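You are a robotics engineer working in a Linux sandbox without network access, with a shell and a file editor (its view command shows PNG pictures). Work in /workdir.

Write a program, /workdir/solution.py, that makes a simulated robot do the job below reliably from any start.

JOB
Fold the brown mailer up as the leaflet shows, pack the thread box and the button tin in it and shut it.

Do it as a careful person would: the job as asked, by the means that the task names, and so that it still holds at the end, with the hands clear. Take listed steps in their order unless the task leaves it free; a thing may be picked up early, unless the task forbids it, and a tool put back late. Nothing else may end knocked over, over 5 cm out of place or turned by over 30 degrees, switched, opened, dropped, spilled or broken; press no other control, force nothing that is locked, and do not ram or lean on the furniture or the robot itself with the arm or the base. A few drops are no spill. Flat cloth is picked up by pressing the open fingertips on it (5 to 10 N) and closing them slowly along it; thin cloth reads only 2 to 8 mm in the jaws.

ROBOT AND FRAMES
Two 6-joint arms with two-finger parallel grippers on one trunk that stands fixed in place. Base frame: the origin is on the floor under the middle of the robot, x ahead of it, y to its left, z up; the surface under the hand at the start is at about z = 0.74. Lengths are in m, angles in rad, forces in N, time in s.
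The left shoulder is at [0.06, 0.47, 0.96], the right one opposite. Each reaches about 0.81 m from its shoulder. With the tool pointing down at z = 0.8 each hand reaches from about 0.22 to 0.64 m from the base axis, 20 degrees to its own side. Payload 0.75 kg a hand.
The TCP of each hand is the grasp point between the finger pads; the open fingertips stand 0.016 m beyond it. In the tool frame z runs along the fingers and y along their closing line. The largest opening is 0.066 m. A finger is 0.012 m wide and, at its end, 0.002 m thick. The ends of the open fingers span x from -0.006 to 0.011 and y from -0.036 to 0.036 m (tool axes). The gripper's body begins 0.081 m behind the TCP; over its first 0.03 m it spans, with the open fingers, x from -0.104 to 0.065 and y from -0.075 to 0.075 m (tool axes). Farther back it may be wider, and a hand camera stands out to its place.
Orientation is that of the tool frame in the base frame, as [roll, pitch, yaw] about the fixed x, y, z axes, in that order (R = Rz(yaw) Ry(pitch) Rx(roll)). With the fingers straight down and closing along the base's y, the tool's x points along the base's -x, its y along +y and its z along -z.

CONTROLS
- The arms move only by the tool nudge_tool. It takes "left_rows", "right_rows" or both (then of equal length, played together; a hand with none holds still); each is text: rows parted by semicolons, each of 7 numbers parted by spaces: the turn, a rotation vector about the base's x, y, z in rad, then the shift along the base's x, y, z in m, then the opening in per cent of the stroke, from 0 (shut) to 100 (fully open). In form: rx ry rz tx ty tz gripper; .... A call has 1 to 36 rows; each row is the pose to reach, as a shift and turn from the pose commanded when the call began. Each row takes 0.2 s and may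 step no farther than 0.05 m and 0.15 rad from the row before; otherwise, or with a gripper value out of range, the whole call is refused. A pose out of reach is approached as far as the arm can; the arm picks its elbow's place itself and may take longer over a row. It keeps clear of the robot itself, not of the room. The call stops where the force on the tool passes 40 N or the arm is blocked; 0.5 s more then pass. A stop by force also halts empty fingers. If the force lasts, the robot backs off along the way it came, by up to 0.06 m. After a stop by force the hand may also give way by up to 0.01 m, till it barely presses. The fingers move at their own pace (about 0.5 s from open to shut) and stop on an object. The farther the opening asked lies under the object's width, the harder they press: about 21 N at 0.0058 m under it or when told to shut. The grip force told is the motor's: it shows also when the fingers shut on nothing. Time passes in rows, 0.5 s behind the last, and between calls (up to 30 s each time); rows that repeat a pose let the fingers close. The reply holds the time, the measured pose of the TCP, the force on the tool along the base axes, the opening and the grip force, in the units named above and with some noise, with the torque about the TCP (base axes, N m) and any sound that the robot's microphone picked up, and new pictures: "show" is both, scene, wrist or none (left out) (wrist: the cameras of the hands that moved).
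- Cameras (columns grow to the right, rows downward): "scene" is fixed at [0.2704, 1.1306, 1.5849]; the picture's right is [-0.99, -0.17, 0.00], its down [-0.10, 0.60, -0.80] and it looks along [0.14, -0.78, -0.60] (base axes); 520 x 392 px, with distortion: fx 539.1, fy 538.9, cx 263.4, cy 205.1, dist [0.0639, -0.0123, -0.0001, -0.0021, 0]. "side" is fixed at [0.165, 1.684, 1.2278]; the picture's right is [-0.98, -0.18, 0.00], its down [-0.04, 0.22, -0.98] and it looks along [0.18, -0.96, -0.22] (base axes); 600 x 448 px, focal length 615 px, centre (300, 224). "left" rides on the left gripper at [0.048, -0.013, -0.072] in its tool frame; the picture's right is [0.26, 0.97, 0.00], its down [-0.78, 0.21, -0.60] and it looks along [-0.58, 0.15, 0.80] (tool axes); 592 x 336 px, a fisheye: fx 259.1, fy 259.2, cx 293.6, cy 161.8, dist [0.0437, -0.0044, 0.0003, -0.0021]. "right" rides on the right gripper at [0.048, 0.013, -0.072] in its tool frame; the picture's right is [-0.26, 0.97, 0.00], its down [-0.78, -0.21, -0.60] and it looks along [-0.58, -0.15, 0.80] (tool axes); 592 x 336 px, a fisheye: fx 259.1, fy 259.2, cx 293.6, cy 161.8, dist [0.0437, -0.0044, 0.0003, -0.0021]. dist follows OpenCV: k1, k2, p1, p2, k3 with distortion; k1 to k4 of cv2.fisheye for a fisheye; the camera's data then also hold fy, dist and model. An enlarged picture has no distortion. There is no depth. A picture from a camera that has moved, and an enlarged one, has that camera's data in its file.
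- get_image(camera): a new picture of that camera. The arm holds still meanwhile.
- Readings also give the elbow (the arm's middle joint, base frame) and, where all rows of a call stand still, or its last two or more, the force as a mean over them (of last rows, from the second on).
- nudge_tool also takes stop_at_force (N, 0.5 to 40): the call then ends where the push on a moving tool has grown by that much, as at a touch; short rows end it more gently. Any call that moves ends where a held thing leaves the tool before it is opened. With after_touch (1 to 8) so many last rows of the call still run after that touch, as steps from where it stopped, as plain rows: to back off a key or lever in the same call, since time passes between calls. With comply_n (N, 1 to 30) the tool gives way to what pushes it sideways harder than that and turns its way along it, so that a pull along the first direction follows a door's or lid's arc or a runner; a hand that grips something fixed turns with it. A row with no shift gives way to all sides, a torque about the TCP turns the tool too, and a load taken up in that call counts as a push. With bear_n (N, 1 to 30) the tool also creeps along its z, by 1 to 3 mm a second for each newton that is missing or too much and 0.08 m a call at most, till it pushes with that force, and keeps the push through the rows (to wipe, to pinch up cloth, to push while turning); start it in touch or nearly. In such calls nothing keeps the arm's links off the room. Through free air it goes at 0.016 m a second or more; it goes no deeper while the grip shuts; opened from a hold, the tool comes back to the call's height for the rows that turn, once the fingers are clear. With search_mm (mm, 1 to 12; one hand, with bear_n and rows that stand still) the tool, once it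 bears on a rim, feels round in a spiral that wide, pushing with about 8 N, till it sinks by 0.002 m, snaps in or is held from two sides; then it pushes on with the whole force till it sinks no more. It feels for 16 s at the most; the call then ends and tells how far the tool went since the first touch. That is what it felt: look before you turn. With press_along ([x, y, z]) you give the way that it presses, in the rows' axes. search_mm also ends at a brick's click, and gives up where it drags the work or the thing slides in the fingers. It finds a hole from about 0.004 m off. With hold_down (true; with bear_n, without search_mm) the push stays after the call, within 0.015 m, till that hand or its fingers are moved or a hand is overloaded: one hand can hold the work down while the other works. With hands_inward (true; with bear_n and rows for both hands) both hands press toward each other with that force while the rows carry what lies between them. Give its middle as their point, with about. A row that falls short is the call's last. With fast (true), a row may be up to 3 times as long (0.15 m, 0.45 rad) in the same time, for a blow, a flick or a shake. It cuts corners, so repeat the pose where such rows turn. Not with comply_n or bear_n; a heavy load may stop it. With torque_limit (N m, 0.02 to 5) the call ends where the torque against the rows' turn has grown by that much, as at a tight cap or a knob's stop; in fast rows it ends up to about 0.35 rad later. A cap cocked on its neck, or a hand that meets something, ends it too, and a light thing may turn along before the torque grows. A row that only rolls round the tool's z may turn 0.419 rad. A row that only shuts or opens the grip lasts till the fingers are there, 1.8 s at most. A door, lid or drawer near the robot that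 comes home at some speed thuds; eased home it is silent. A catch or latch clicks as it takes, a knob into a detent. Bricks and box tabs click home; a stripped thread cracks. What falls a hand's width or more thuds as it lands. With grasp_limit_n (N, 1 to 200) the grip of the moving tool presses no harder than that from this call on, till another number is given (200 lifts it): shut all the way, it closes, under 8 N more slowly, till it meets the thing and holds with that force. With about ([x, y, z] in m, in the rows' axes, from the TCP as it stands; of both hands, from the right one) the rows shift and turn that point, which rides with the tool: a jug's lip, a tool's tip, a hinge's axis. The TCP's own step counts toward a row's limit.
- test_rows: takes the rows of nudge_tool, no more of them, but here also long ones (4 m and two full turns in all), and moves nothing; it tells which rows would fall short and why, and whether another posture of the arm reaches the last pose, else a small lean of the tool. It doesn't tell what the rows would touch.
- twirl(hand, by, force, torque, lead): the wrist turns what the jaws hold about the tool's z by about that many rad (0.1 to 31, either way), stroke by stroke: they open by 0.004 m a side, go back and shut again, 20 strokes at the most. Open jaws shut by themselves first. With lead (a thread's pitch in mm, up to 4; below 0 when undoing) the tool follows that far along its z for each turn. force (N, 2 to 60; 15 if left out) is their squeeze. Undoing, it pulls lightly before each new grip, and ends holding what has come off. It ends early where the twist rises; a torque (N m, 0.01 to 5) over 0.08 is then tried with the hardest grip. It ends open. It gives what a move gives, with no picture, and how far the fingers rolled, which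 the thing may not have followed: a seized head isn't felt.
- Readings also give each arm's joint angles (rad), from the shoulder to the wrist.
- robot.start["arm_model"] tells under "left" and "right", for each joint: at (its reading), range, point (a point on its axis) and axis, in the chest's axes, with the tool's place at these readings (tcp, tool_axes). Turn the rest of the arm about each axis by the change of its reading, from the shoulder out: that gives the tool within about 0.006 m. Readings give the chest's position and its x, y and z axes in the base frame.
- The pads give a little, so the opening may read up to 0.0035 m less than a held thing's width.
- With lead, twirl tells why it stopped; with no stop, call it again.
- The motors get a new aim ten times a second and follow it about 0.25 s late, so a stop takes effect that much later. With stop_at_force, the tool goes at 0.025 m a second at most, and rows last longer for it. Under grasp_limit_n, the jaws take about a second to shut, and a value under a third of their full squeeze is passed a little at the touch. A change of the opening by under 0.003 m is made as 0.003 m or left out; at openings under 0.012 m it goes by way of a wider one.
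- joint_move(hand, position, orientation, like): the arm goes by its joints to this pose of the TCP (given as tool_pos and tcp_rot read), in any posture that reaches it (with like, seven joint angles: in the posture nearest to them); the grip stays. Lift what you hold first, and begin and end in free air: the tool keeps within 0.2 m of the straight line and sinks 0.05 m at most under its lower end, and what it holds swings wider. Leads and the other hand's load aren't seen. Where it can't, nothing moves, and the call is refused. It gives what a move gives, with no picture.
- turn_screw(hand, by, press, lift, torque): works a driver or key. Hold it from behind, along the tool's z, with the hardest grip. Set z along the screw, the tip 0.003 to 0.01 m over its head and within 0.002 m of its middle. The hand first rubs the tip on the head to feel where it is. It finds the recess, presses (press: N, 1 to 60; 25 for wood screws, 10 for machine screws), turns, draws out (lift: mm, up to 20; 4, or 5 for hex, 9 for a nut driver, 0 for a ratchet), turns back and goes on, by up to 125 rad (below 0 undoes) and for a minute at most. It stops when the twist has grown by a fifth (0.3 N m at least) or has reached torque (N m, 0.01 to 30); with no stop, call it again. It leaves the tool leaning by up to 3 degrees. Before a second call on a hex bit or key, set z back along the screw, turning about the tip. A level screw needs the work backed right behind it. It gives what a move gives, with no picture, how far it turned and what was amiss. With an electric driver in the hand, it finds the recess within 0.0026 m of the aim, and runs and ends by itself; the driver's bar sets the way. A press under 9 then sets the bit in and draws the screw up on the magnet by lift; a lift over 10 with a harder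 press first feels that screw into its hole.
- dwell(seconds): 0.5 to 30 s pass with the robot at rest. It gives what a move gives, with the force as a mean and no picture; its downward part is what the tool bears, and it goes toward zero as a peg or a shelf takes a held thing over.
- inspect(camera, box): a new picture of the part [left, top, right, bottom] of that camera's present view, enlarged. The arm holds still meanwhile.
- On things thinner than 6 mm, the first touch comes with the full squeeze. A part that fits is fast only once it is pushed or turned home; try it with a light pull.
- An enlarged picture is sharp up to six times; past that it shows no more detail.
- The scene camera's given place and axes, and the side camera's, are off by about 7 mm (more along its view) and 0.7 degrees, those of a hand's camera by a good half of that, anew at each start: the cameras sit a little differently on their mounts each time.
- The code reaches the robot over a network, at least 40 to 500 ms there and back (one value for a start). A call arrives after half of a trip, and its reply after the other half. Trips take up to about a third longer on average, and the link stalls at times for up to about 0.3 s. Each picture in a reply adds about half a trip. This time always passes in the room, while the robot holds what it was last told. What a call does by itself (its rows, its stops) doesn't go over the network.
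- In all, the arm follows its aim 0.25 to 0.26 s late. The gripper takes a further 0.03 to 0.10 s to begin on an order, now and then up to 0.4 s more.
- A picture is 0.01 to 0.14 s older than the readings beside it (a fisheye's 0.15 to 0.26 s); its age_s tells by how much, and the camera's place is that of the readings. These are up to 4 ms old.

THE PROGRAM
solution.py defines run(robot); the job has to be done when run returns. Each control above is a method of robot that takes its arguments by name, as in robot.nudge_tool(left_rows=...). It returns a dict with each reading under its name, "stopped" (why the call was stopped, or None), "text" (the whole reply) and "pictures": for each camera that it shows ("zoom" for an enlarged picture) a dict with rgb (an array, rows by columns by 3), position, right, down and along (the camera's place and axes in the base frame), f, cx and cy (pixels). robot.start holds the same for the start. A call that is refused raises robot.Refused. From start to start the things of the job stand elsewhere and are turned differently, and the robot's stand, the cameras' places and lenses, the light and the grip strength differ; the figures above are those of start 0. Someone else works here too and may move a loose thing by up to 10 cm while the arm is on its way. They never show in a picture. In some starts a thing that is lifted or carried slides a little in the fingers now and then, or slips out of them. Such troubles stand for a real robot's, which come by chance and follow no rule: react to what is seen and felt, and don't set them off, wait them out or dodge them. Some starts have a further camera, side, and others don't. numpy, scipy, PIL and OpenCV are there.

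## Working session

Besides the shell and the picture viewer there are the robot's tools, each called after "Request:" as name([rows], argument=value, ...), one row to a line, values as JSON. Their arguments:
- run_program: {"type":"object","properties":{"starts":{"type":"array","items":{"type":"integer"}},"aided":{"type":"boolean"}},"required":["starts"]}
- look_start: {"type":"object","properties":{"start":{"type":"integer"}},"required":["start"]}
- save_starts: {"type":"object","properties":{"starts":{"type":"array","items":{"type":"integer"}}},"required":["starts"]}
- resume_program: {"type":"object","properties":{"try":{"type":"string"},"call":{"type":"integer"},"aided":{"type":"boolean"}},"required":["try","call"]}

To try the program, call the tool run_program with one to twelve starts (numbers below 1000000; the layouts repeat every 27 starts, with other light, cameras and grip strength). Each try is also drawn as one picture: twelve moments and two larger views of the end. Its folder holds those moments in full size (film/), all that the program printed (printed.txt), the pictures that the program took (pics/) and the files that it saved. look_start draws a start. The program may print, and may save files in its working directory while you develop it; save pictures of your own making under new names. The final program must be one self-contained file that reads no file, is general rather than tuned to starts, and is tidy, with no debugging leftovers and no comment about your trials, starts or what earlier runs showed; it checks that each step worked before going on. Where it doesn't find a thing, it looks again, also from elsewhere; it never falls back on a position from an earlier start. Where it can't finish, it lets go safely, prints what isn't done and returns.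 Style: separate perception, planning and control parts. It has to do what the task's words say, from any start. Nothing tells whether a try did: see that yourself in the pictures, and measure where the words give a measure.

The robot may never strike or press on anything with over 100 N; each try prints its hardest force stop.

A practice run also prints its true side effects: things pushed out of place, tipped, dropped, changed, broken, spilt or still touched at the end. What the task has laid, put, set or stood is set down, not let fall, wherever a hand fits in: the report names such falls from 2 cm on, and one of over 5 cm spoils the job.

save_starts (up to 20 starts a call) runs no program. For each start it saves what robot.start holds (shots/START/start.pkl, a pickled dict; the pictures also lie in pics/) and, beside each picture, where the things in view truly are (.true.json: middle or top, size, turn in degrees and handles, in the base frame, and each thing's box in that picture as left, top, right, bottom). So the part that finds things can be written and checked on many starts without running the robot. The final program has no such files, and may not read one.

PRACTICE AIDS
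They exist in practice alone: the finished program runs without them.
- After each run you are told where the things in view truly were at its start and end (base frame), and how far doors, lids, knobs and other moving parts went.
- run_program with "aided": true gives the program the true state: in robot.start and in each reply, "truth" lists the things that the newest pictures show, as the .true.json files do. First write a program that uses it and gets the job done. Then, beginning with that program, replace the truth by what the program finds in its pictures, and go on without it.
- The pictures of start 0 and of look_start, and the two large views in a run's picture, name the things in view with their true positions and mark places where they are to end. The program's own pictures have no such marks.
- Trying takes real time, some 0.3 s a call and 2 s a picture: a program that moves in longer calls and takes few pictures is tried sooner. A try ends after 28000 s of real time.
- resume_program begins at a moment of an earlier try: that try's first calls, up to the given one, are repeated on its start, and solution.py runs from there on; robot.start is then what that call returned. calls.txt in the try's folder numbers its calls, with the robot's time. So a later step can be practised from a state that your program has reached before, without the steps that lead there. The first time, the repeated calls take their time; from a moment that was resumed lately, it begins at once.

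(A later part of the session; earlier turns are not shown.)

```bash
cd /workdir && sed -n 1,760p solution.py
```

```text
"""Fold a roll-end mailer, pack the thread box and the button tin in it and shut it."""
from collections import namedtuple
from contextlib import suppress
from functools import partial

import cv2
import numpy as np
from scipy.ndimage import map_coordinates
from scipy.optimize import least_squares
from scipy.spatial import cKDTree
from scipy.spatial.transform import Rotation

# ---------------------------------------------------------------- geometry

MM = 0.001
TABLE_Z = 0.74
SIDES = {"left": 1, "right": -1}
UP = np.array([0.0, 0.0, 1.0])


class Failure(Exception):
    """A step of the job could not be done."""


class Stopped(Failure):
    """A move ended before its last row."""


def unit(v):
    v = np.asarray(v, float)
    return v / np.linalg.norm(v, axis=-1, keepdims=True)


def rot(vector):
    """Rotation matrix of a rotation vector."""
    x, y, z = vector
    angle = np.sqrt(x * x + y * y + z * z)
    if angle < 1e-12:
        return np.eye(3)
    k = np.array([[0, -z, y], [z, 0, -x], [-y, x, 0]]) / angle
    return np.eye(3) + np.sin(angle) * k + (1 - np.cos(angle)) * (k @ k)


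def rotvec(matrix):
    return Rotation.from_matrix(matrix).as_rotvec()


def pose(rotation=np.eye(3), position=(0, 0, 0)):
    out = np.eye(4)
    out[:3, :3], out[:3, 3] = rotation, position
    return out


def twist(x):
    """Pose from a rotation vector followed by a shift."""
    return pose(rot(x[:3]), x[3:6])


def inverse(frame):
    return pose(frame[:3, :3].T, -frame[:3, :3].T @ frame[:3, 3])


def apply(frame, points):
    return np.asarray(points) @ frame[:3, :3].T + frame[:3, 3]


def turn_about(point, vector):
    rotation = rot(vector)
    return pose(rotation, point - rotation @ point)


def shifted(frame, shift):
    return pose(frame[:3, :3], frame[:3, 3] + shift)


def between(a, b, part):
    turn = rotvec(b[:3, :3] @ a[:3, :3].T)
    return pose(rot(turn * part) @ a[:3, :3], a[:3, 3] + (b[:3, 3] - a[:3, 3]) * part)


def flat_pose(x, y, yaw, z):
    return pose(rot(UP * yaw), (x, y, z))


DOWN = np.diag([-1.0, 1.0, -1.0])


def attitude(lean=(0, 0), spin=0):
    """Tool rotation, in degrees: fingers down with the camera toward -x, spun about the
    vertical, then leaned so that the wrist goes toward the vector `lean`."""
    return rot(np.cross(UP, np.radians([*lean, 0]))) @ rot(UP * np.radians(spin)) @ DOWN


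# ---------------------------------------------------------------- models

CARD = 3 * MM
OPENING = 0.066
FULL_GRIP = 200  # the grasp limit that is none
TIP = np.array([2.5, 0, 17]) * MM  # middle between the fingertips, in the tool frame


class Panel:
    """A stiff panel of the blank. The mailer's frame has its origin in the middle of the
    floor panel, x toward the lid and y to the left; a positive angle folds a panel up."""

    def __init__(self, parent, pivot, outward, outline, creases):
        self.parent = parent
        self.pivot = np.append(pivot, 0) * MM
        self.axis = np.cross(np.append(outward, 0), UP)
        self.outline = np.c_[outline, np.zeros(len(outline))] * MM
        self.creases = creases  # indices of the outline's sides that are no cut edges


def mailer_panels():
    def both(half):
        return half + [(x, -y) for x, y in half[::-1]]

    def across(half):
        return half + [(-x, y) for x, y in half[::-1]]

    panels = {
        "floor": Panel(None, (0, 0), (0, 0), both([(-51.5, 88.2), (51.5, 88.2)]), {0, 1, 2, 3}),
        "front": Panel("floor", (-51.5, 0), (-1, 0),
                       both([(-101, 3), (-104, 8), (-110.5, 10), (-110.5, 85.5), (-51.5, 85.5)]), {3, 4, 5}),
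        "back": Panel("floor", (51.5, 0), (1, 0), both([(51.5, 85.5), (110.4, 85.5)]), {0, 1, 2, 3}),
        "lid": Panel("back", (110.4, 0), (1, 0), both([(110.4, 77.5), (210.2, 77.5)]), {0, 1, 2, 3}),
        "tuck": Panel("lid", (210.2, 0), (1, 0),
                      both([(210.2, 72.7), (241, 72.6), (249.5, 70.9), (256.4, 66), (261.2, 59), (262.9, 51)]), {11}),
    }
    ear = [(55, 84.8), (55, 128.5), (58.5, 132), (93, 132), (107, 108), (108.5, 84.8)]
    wing = [(113.5, 76.8), (113.8, 83), (119.6, 97.3), (135, 112.8), (155, 126.6), (186, 126.6), (203.7, 76.8)]
    for side, s in SIDES.items():
        def add(name, parent, y, outline, creases):
            panels[f"{side} {name}"] = Panel(parent, (0, s * y), (0, s), [(a, s * b) for a, b in outline], creases)

        add("outer", "floor", 88.2, across([(53, 88.2), (53, 147.2)]), {1, 3})
        add("top", f"{side} outer", 147.2, across([(49, 147.2), (49, 154.2)]), {1, 3})
        add("inner", f"{side} top", 154.2, across([(49, 154.2), (46, 211.3), (10, 211.3), (10, 214.3)]), {2, 3, 4, 7})
        add("front ear", "front", 84.8, [(-a, b) for a, b in ear], {5})
        add("back ear", "back", 84.8, ear, {5})
        add("wing", "lid", 76.8, wing, {6})
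    return panels


PANELS = mailer_panels()
CREASES = list(PANELS)[1:]  # each is named for the panel that it turns
FLAPS = [name for name in CREASES if name.endswith(("ear", "wing", "tuck"))]


def panel_frames(angles):
    """Where each panel's part of the flat blank has gone, for crease angles in degrees."""
    frames = {}
    for name, panel in PANELS.items():
        if panel.parent is None:
            frames[name] = np.eye(4)
        else:
            turn = turn_about(panel.pivot, panel.axis * np.radians(angles.get(name, 0.0)))
            frames[name] = frames[panel.parent] @ turn
    return frames


def rim_samples(panel, spacing=4 * MM):
    """Points along a panel's outline, their outward normals, and whether they lie on a cut edge."""
    ring, points, normals, cut = panel.outline, [], [], []
    sense = np.sign(np.cross(ring, np.roll(ring, -1, 0))[:, 2].sum())
    for i, (a, b) in enumerate(zip(ring, np.roll(ring, -1, 0))):
        count = max(1, int(np.linalg.norm(b - a) / spacing))
        points += [a + (b - a) * (k + 0.5) / count for k in range(count)]
        normals += [sense * np.cross(unit(b - a), UP)] * count
        cut += [i not in panel.creases and count > 1] * count
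    return np.array(points), np.array(normals), np.array(cut)


RIM, RIM_NORMALS, RIM_CUT = (np.concatenate(parts) for parts in zip(*map(rim_samples, PANELS.values())))
RIM_PANEL = np.repeat(np.arange(len(PANELS)), [len(rim_samples(panel)[0]) for panel in PANELS.values()])


def inside_outline(outline, points):
    x, y = points[..., 0, None], points[..., 1, None]
    (x0, y0), (x1, y1) = outline[:, :2].T, np.roll(outline, -1, 0)[:, :2].T
    crosses = ((y0 > y) != (y1 > y)) & (x < x0 + (y - y0) * (x1 - x0) / (y1 - y0 + 1e-15))
    return crosses.sum(-1) % 2 == 1


def panel_distance(name, frame, points):
    """Distance of points from a panel whose part of the flat blank has gone to `frame`."""
    local, ring = apply(inverse(frame), points), PANELS[name].outline[:, :2]
    sides, offsets = np.roll(ring, -1, 0) - ring, local[:, None, :2] - ring
    along = np.clip((offsets * sides).sum(-1) / (sides ** 2).sum(-1), 0, 1)
    aside = np.linalg.norm(offsets - along[..., None] * sides, axis=-1).min(1) * ~inside_outline(ring, local)
    return np.hypot(aside, local[:, 2]) - CARD / 2


def blank_border():
    """Samples of the flat blank's outer border, on its upper face."""
    free = RIM_CUT & ~np.any([inside_outline(p.outline, RIM + 5 * MM * RIM_NORMALS) for p in PANELS.values()], axis=0)
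    return RIM[free] + UP * CARD / 2, RIM_NORMALS[free]


def finger_border():
    """Points and tangents of the open fingers' ends, as the hand's own camera sees them."""
    near, far, outer = np.array([[7.5, 33.3, 17.2], [-2.4, 33.3, 17.2], [7.5, 35.5, 17.2]]) * MM
    up_outer, up_far = np.array([0.208, 0.41, -1]), np.array([-0.348, 0.093, -1])
    rise, part = np.arange(3, 36, 2)[:, None] * MM, np.linspace(0.2, 0.8, 6)[:, None]
    points = np.vstack([outer + rise * up_outer, near + part * (far - near), far + rise * up_far])
    tangents = unit(np.vstack([0 * rise - up_outer, 0 * part + far - near, 0 * rise + up_far]))
    mirror = np.array([1, -1, 1])
    return np.vstack([points, points * mirror]), np.vstack([tangents, -tangents * mirror])


def frustum(low, high):
    """A lattice through a solid between two rectangles, each (height behind the fingertips,
    least x, most x, least y, most y) in mm, in the axes of the tool."""
    def spread(a, b):
        return np.linspace(a, b, int(abs(b - a) / 18) + 2)

    points = []
    for height in spread(low[0], high[0]):
        _, x0, x1, y0, y1 = np.add(low, np.subtract(high, low) * (height - low[0]) / (high[0] - low[0]))
        points += [(x, y, -height) for x in spread(x0, x1) for y in spread(y0, y1)]
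    return np.array(points) * MM


FINGER = np.vstack([frustum((0, -5, 5, 0, 2.5), (62, -28, 18, 6, 27)),
                    frustum((70, -26, 16, 6, 27), (80, -23, 14, 6, 27))])
PALM = [frustum((86, -30, 25, -76, 76), (116, -30, 25, -76, 76)),  # the fingers' rail
        frustum((130, -37, 28, -26, 26), (225, -37, 28, -28, 28)),  # the wrist
        frustum((113, -112, -64, -22, 22), (158, -102, -32, -22, 22)),  # what stands out opposite the camera
        frustum((80, 38, 64, -25, 25), (105, 25, 60, -25, 25))]  # the camera


def hand_parts(tip, width):
    """Points of a hand's convex parts; the two fingers come first."""
    finger = FINGER + [0, width / 2, 0]
    return [apply(tip, part) for part in (finger, finger * [1, -1, 1], *PALM)]


def hand_points(tip, width):
    return np.vstack(hand_parts(tip, width))


def platform_distance(points):
    """Distance of points from the robot's own platform, which overhangs the table."""
    return np.hypot(np.maximum(points[:, 0] - 0.175, 0), np.maximum(points[:, 2] - 0.835, 0)).min()


class Mailer:
    """What is known of the mailer: its place, its creases' angles and which of these can no longer change."""

    def __init__(self, frame, angles=None, fixed=()):
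        self.frame, self.angles, self.fixed = frame, dict(angles or dict.fromkeys(CREASES, 0.0)), set(fixed)

    def is_rolled(self, side):
        return self.angles[f"{side} inner"] > 30

    def locked(self, side):
        """The mailer with a side clicked home, which also holds its ears and both walls."""
        panels = {"outer": 90, "top": 84, "inner": 96, "front ear": 90, "back ear": 90}
        held = {"front": 89, "back": 90, **{f"{side} {panel}": angle for panel, angle in panels.items()}}
        return Mailer(self.frame, {**self.angles, **held}, self.fixed | set(held))

    def varied(self, change):
        """The mailer shifted along its x and y in mm, then turned and with each crease folded on in degrees."""
        frame = self.frame @ flat_pose(change[0] * MM, change[1] * MM, np.radians(change[2]), 0)
        return Mailer(frame, {name: self.angles[name] + more for name, more in zip(CREASES, change[3:])}, self.fixed)

    def points(self, flat, panels):
        """Where points of the flat blank are now; `panels` numbers the panel of each."""
        frames = (self.frame @ np.array(list(panel_frames(self.angles).values())))[panels]
        return (frames[:, :3, :3] @ flat[..., None])[..., 0] + frames[:, :3, 3]

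    def tool(self, point, lean=(0, 0), spin=0, finger=0.0):
        """A tool pose from a point in mm and an attitude in the mailer's frame; the point
        is that of the spot `finger` mm along the closing line from between the fingertips."""
        spot = pose(attitude(lean, spin), np.asarray(point, float) * MM)
        return self.frame @ spot @ pose(position=(0, -finger * MM, 0))

    def moved_with(self, name, before, after):
        """A mailer whose frame has moved as a panel does between two sets of angles."""
        return Mailer(self.frame @ panel_frames(after)[name] @ inverse(panel_frames(before)[name]))

    def covers(self, points, eye):
        """Which of the points lie behind a panel, as seen from `eye`."""
        covered = np.zeros(len(points), bool)
        for name, frame in panel_frames(self.angles).items():
            start, ends = (apply(inverse(self.frame @ frame), p) for p in (eye, points))
            part = start[2] / (start[2] - ends[:, 2] + 1e-12)
            before = (part > 0) & (part < 1 - 4 * MM / np.linalg.norm(ends - start, axis=1))
            covered |= before & inside_outline(PANELS[name].outline, start + part[:, None] * (ends - start))
        return covered

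    def distance(self, points):
        frames = panel_frames(self.angles)
        return np.min([panel_distance(name, self.frame @ frames[name], points) for name in PANELS], axis=0)


class Good:
    """A thing to pack. Its frame is in the middle of its underside, with x along its length."""

    def __init__(self, name, size, colour, round_):
        self.name, self.size, self.colour, self.round = name, np.array(size) * MM, colour, round_
        self.frame = None
        turns = np.radians(np.arange(0, 360, 15))
        ring = np.c_[np.cos(turns), np.sin(turns)]
        if not round_:
            ring /= np.abs(ring).max(1, keepdims=True)
        self.rims = np.array([(x / 2, y / 2, z) for x, y in ring for z in (0, 1)]) * self.size

    def fills(self, width):
        return abs(width - self.size[1]) < 5 * MM


class Kinematics:
    """One arm's six joints. Poses are those of the TCP as the motors read it."""

    JOINTS = [0, 1, 3, 4, 5, 6]

    def __init__(self, start, side):
        model = start["arm_model"][side]
        axes, origin = np.array(start["chest axes"]), np.array(start["chest position"])
        self.home = np.array(model["at"])[self.JOINTS]
        self.limits = np.array(model["range"])[self.JOINTS]
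        self.points = np.array(model["point"])[self.JOINTS] @ axes + origin
        self.axes = unit(np.array(model["axis"])[self.JOINTS] @ axes)
        rotation = Rotation.from_matrix((np.array(model["tool_axes"]) @ axes).T).as_matrix()
        self.tool = pose(rotation, np.array(model["tcp"]) @ axes + origin)
        self.upright, self.points, self.axes = self.chain(np.zeros(6))
        self.tool, self.home = self.upright, np.zeros(6)
        self.shoulder, elbow, wrist = self.points[[1, 2, 4]]
        self.upper, self.fore = np.linalg.norm(elbow - self.shoulder), np.linalg.norm(wrist - elbow)
        self.crook = np.arctan2(*(elbow - self.shoulder)[[0, 2]])
        self.wrist = apply(inverse(self.upright), wrist)

    def chain(self, joints):
        frame, points, axes = np.eye(4), [], []
        for point, axis, angle in zip(self.points, self.axes, joints - self.home):
            points.append(apply(frame, point))
            axes.append(frame[:3, :3] @ axis)
            frame = frame @ turn_about(point, axis * angle)
        return frame @ self.tool, np.array(points), np.array(axes)

    def forward(self, joints):
        return self.chain(joints)[0]

    def jacobian(self, joints):
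        tool, points, axes = self.chain(joints)
        return np.vstack([np.cross(axes, tool[:3, 3] - points).T, axes.T])

    def solve(self, tool):
        """Joint angles for a pose, elbow up and wrist bent down; None if it is too far."""
< truncated lines 351-470 >
...uare root of its information, or None."""
    points, tangents = finger_border()
    view = inverse(mount)
    pixels, normals = image_normals(picture, view, points, tangents)
    dark = np.minimum(picture.bright, 140)
    shifts = np.stack(np.meshgrid(*[np.arange(-36.0, 37)] * 2), -1).reshape(-1, 1, 2)
    target = pixels.copy()
    for finger in np.split(np.arange(len(points)), 2):
        at, out = pixels[finger] + shifts, 3 * normals[finger]
        target[finger] += shifts[(sample(dark, at + out) - sample(dark, at - out)).sum(1).argmax()]

    def seen(x):
        return picture.lens(apply(inverse(mount @ twist(x)), points))

    fit = least_squares(lambda x: np.r_[(seen(x) - target).ravel() / 4, x / MOUNT_SPREAD],
                        np.zeros(6), x_scale=MOUNT_SPREAD)
    for reach in (6, 3, 2):
        pixels, normals = image_normals(picture, inverse(mount @ twist(fit.x)), points, tangents)
        steps = np.arange(-reach, reach + 0.1, 0.25)
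        line = pixels[:, None] + steps[:, None] * normals[:, None]
        offset, height = peak_of(sample(picture.bright, line + normals[:, None])
                                 - sample(picture.bright, line - normals[:, None]), steps)
        good, target = height > 25, pixels + offset[:, None] * normals
        fit = least_squares(lambda x: np.r_[((seen(x) - target) * normals).sum(1)[good] / 1.2, x / MOUNT_SPREAD],
                            fit.x, x_scale=MOUNT_SPREAD, loss="soft_l1")
    if good.sum() < 55 or np.median(np.abs(fit.fun[:-6])) > 0.6:
        return None
    return mount @ twist(fit.x), np.linalg.cholesky(fit.jac.T @ fit.jac).T


BORDER, BORDER_NORMALS = blank_border()


def card_evidence(picture, points):
    pixels = picture.project(points)
    return sample(picture.card, pixels) * (sample(picture.bright, pixels) > 70) * picture.shows(pixels)


def search_blank(pictures, centre, reach, yaws):
    """Best place of the flat blank on the table near `centre`."""
    cell, half = 3 * MM, 0.29
    steps = np.arange(-reach - half, reach + half, cell)
    grid = np.stack([*np.meshgrid(centre[0] + steps, centre[1] + steps, indexing="ij"),
                     np.full((len(steps),) * 2, TABLE_Z + CARD)], -1)
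    evidence = np.mean([card_evidence(p, grid) for p in pictures], axis=0).astype(np.float32)
    size, best = int(2 * half / cell), (-1.0, None)
    for yaw in yaws:
        pattern = np.zeros((size, size), np.float32)
        for depth in (-14, -7, 7, 14):
            spots = (BORDER - depth * MM * BORDER_NORMALS) @ rot(UP * yaw).T
            np.add.at(pattern, tuple(np.round((spots[:, :2] + half) / cell).astype(int).T), np.sign(depth))
        scores = cv2.matchTemplate(evidence, pattern, cv2.TM_CCORR) / (4 * len(BORDER))
        i, j = np.unravel_index(scores.argmax(), scores.shape)
        if scores[i, j] > best[0]:
            best = scores[i, j], flat_pose(*grid[i, j, :2] + half, yaw, TABLE_Z + CARD / 2)
    return best[1]


def fit_blank(picture, mailer):
    """The camera's pose in the mailer's frame, from the flat blank's border.
    Returns the pose and its covariance (as a twist in the camera's axes), or None."""
    camera = inverse(mailer) @ picture.frame
    tangents = np.cross(BORDER_NORMALS, UP)
    for reach in (14, 9, 5, 3, 2):
        pixels, normals = image_normals(picture, inverse(camera), BORDER, tangents)
        outward = picture.lens(apply(inverse(camera), BORDER + MM * BORDER_NORMALS)) - pixels
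        normals *= np.sign((outward * normals).sum(1))[:, None]
        offset, good = find_edges(picture, pixels, normals, reach)
        good &= picture.shows(pixels)
        if good.sum() < 50:
            return None
        target = pixels + offset[:, None] * normals

        def misses(x):
            seen = picture.lens(apply(inverse(camera @ twist(x)), BORDER[good]))
            return ((seen - target[good]) * normals[good]).sum(1)

        fit = least_squares(misses, np.zeros(6), loss="cauchy", f_scale=max(0.5, reach / 6),
                            x_scale=[0.1] * 3 + [0.02] * 3)
        camera = camera @ twist(fit.x)
    if np.median(np.abs(fit.fun)) > 0.6:
        return None
    return camera, np.linalg.inv(fit.jac.T @ fit.jac + 1e-3 * np.eye(6))


def calibrate(views, blank):
    """Fit the arms' joint offsets, the cameras' mounts and the place of the blank to each hand's views,
    which are tuples of joint angles, the camera's pose and its covariance. Returns the place."""
    slack = np.diag(np.square([0.003] * 3 + [0.0008] * 3))
    weights = {hand: [np.linalg.cholesky(np.linalg.inv(view[2] + slack)).T for view in views[hand]] for hand in views}

    def place(x):
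        return blank @ flat_pose(*x[24:])

    def misses(x):
        out = [x[24:] / [0.2, 0.2, 0.2, 0.003]]
        for hand, arm in zip(views, x[:24].reshape(2, 12)):
            out += [arm[:6] / [0.012, 0.012, 0.012, 0.04, 0.04, 0.04], hand.mount_weight @ arm[6:]]
            for (joints, camera, _), weight in zip(views[hand], weights[hand]):
                tool = hand.kinematics.forward(joints + arm[:6])
                miss = inverse(place(x) @ camera) @ tool @ hand.seen_mount @ twist(arm[6:])
                out.append(weight @ np.r_[rotvec(miss[:3, :3]), miss[:3, 3]])
        return np.concatenate(out)

    fit = least_squares(misses, np.zeros(28), loss="soft_l1", f_scale=2.0, x_scale=0.01)
    for hand, arm in zip(views, fit.x[:24].reshape(2, 12)):
        hand.offsets, hand.mount = arm[:6], hand.seen_mount @ twist(arm[6:])
    return place(fit.x)


def find_table_edge(pictures):
    """The x from which the table's own colour shows, beyond its rim."""
    xs = np.arange(0.1, 0.42, 0.002)
    grid = np.stack(np.meshgrid(xs, np.arange(-0.4, 0.55, 0.01), TABLE_Z, indexing="ij"), -1)[:, :, 0]
    counts = np.zeros(len(xs))
    for picture in pictures:
        pixels = picture.project(grid)
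        tint, bright, hidden = (sample(image, pixels) for image in (picture.tint, picture.bright, picture.hidden))
        counts += (picture.shows(pixels) & (np.abs(tint) < 0.15) & (bright > 70) & (hidden == 0)).sum(1)
    return xs[np.cumsum(counts - 0.3 * np.percentile(counts, 80)).argmin()] + 0.005


def blank_has_moved(before, after, mailer):
    """Whether two pictures of one fixed camera show the blank's border in different places."""
    points = apply(mailer.frame, np.vstack([BORDER + depth * MM * BORDER_NORMALS for depth in range(-30, 31, 3)]))
    return np.mean(card_evidence(before, points) * card_evidence(after, points) < -0.5) > 0.015


GOOD_FIT, LEAST_FIT = 0.72, 0.55  # the share of a silhouette that the pictures should and must bear out
FACES = RIM + np.array([-0.5, 0.5])[:, None, None] * CARD * UP  # the panels' rims on both faces of the card


def silhouette(picture, mailer):
    """The pixels of the panels' rims on both faces, and the mask of what the mailer covers."""
    pixels = picture.project(mailer.points(FACES, RIM_PANEL))
    mask = np.zeros(picture.card.shape, np.uint8)
    for face in np.round(16 * pixels).astype(np.int32):
        for ring in np.split(face, np.flatnonzero(np.diff(RIM_PANEL)) + 1):
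            cv2.fillPoly(mask, [ring], 1, shift=4)
    return pixels, mask


def overlap(pictures, mailer):
    """How many more pixels of card than of table the mailer would cover."""
    return sum(cv2.mean(picture.card, mask)[0] * cv2.countNonZero(mask)
               for picture in pictures for mask in silhouette(picture, mailer)[1:])


def match_overlap(pictures, mailer, changed, reach):
    """A coarse fit of the mailer's place, within `reach` mm, and of the changed creases."""
    axes = np.eye(3 + len(CREASES))
    creases = axes[[3 + CREASES.index(name) for name in changed]]

    def best(changes):
        return max(changes, key=lambda change: overlap(pictures, mailer.varied(change)) - 2 * np.abs(change).sum())

    shifts = np.arange(-(reach // 35), reach // 35 + 1) * 35
    change = best([x * axes[0] + y * axes[1] for x in shifts for y in shifts])
    for step in (16, 8, 4, 2):
        for name, axis in zip(changed, creases) if step > 4 else ():
            others = change * (1 - axis)
            change = best([others] + [others + (angle - mailer.angles[name]) * axis for angle in range(0, 111, 10)])
        for _ in range(2):
            for axis in (axes[0], axes[1], axes[2] / 2, *creases):
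                change = best([change, change - step * axis, change + step * axis])
    return mailer.varied(change)


def outer_edges(picture, mailer):
    """Where the mailer's silhouette is expected: points of the flat blank, their panels, pixels and outward normals."""
    pixels, mask = silhouette(picture, mailer)
    along = picture.project(mailer.points(FACES + 0.5 * MM * np.cross(RIM_NORMALS, UP), RIM_PANEL)) - pixels
    normals = unit(along[0, :, ::-1] * [-1, 1] + 1e-9)
    ahead, behind = (sample(mask, pixels.mean(0) + gap * normals) for gap in (4, -4))
    normals *= np.where(ahead < behind, 1, -1)[:, None]
    outer = (pixels * normals).sum(-1).argmax(0), np.arange(len(RIM))
    pixels = pixels[outer]
    free = picture.shows(pixels, 6) & (sample(picture.hidden | picture.off_table, pixels) == 0)
    free &= np.linalg.norm(along[0], axis=1) > 0.15
    free &= np.all([sample(mask, pixels + gap * normals) == 0 for gap in (2, 4)], axis=0)
    free &= sample(mask, pixels - 2 * normals) > 0
    return FACES[outer][free], RIM_PANEL[free], pixels[free], normals[free]


def find_edges(picture, pixels, normals, reach):
    """How far along each normal card gives way to what lies behind it, and whether it does."""
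    steps = np.arange(-reach, reach + 0.1, 0.5)
    line, n = pixels[:, None] + steps[:, None] * normals[:, None], normals[:, None]

    def drop(image):
        return sample(image, line - n) - sample(image, line + n)

    inside, outside = sample(picture.tint, line - 2.5 * n), sample(picture.tint, line + 2.5 * n)
    brown = (inside > 0.33) & (outside < np.minimum(inside - 0.15, 0.35))
    glaring = (sample(picture.light, line - 2.5 * n) > 212) & (inside > 0.1) & (outside < 0.22)
    strength = np.where(brown, drop(picture.warmth), 0.5 * drop(picture.light) * glaring)
    offset, height = peak_of(strength * (sample(picture.hidden, line) == 0), steps)
    return offset, height > 7


def match_edges(pictures, mailer, changed):
    """A fine fit of the mailer to the card's edges in the pictures; each camera may be a little off its pose.
    Returns the mailer and the share of its silhouette that the pictures bear out."""
    creases = [20 if name in changed else 0.2 if name in mailer.fixed else 3 if abs(mailer.angles[name]) > 2 else 0.5
               for name in CREASES]
    spread = np.r_[30, 30, 10, creases, np.tile([0.002] * 3 + [0.0006] * 3, len(pictures))]
    size, cameras = 3 + len(CREASES), [picture.frame for picture in pictures]

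    def posed(x):
        for picture, camera, slack in zip(pictures, cameras, (x * spread)[size:].reshape(-1, 6)):
            picture.frame = camera @ twist(slack)
        return mailer.varied((x * spread)[:size])

    def misses(x):
        now = posed(x)
        return np.concatenate([((picture.project(now.points(flat, panels)) - target) * normals).sum(1) / 1.2
                               for picture, (flat, panels, target, normals) in zip(pictures, matches)])

    x = np.zeros(len(spread))
    for reach in (10, 7, 4, 3, 2):
        now, matches, shown = posed(x), [], 0
        for picture in pictures:
            flat, panels, pixels, normals = outer_edges(picture, now)
            offset, found = find_edges(picture, pixels, normals, reach)
            matches.append((flat[found], panels[found], (pixels + offset[:, None] * normals)[found], normals[found]))
            shown += len(found)
        miss = misses(x)
        slopes = np.array([misses(x + 0.001 * axis) - miss for axis in np.eye(len(x))]).T / 0.001
        step = np.zeros(len(x))
        for _ in range(6):
            weighted = slopes.T / (1 + ((miss + slopes @ step) / max(0.7, reach / 4)) ** 2)
            step = -np.linalg.solve(weighted @ slopes + np.eye(len(x)), weighted @ miss + x)
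        x += step
    borne_out = (np.abs(misses(x)) < 1.2).sum() / max(shown, 60)
    return posed(x * (np.arange(len(x)) < size)), borne_out


def flap_support(pictures, mailer, name, angle):
    """With a flap at that angle, how many more points of its rim are borne out by an edge in the pictures than not."""
    mailer = Mailer(mailer.frame, {**mailer.angles, name: angle})
    rim = RIM_CUT & (RIM_PANEL == list(PANELS).index(name))
    tangents = np.cross(RIM_NORMALS[rim], UP)
    points, ahead = (mailer.points(RIM[rim] + step * tangents, RIM_PANEL[rim]) for step in (0, MM))
    support = 0.0
    for picture in pictures:
        pixels, normals = image_normals(picture, inverse(picture.frame), points, (ahead - points) / MM)
        seen = picture.shows(pixels, 5) & (sample(picture.hidden, pixels) == 0)
        seen &= ~mailer.covers(points, picture.frame[:3, 3])
        line = pixels[seen, None] + np.arange(-3, 4)[:, None] * normals[seen, None]
        contrast = np.ptp(sample(picture.shade, line), axis=1) * (sample(picture.card, line).max(1) > 0)
        support += np.clip((contrast - 0.11) / 0.05, -1, 1).sum()
    return support


def check_flap(pictures, mailer, name):
    """A flap's angle from its own edges, which also show inside the silhouette, and how sure that is."""
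    support = partial(flap_support, pictures, mailer, name)
    angle = max(range(-30, 121, 3), key=support)
    if support(angle) < support(mailer.angles[name]) + 8:
        angle = mailer.angles[name]
    return angle, LEAST_FIT + max(support(angle), 1) / 70


def seek(pictures, mailer, changed):
    """A fit of the mailer, sought ever farther from what is expected, and how well the pictures bear it out."""
    changed = [name for name in CREASES if name in set(changed) - mailer.fixed]
    best = match_edges(pictures, mailer, changed)
    for reach in (0, 140):
        other = match_edges(pictures, match_overlap(pictures, mailer, changed, reach), changed)
        best = other if other[1] > best[1] + 0.02 else best
        if best[1] > GOOD_FIT:
            break
    mailer, fit = best
    for name in set(changed) & set(FLAPS) if mailer.angles["lid"] < 60 else ():
        mailer.angles[name], sure = check_flap(pictures, mailer, name)
        fit = min(fit, sure)
    return mailer, fit


def track(pictures, mailer, changed):
    """The mailer as the pictures show it, and how well. A side that
    has been rolled in holds, unless they fit it clearly better sprung back."""
    best = seek(pictures, mailer, changed)
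    for side in SIDES:
        if f"{side} outer" in set(changed) - mailer.fixed and mailer.is_rolled(side):
            held = seek(pictures, mailer.locked(side), changed)
            best = held if held[1] > best[1] - 0.1 else best
    return best


GOODS_Z = TABLE_Z + 0.003  # goods stand on the tray or on the mailer's floor
```

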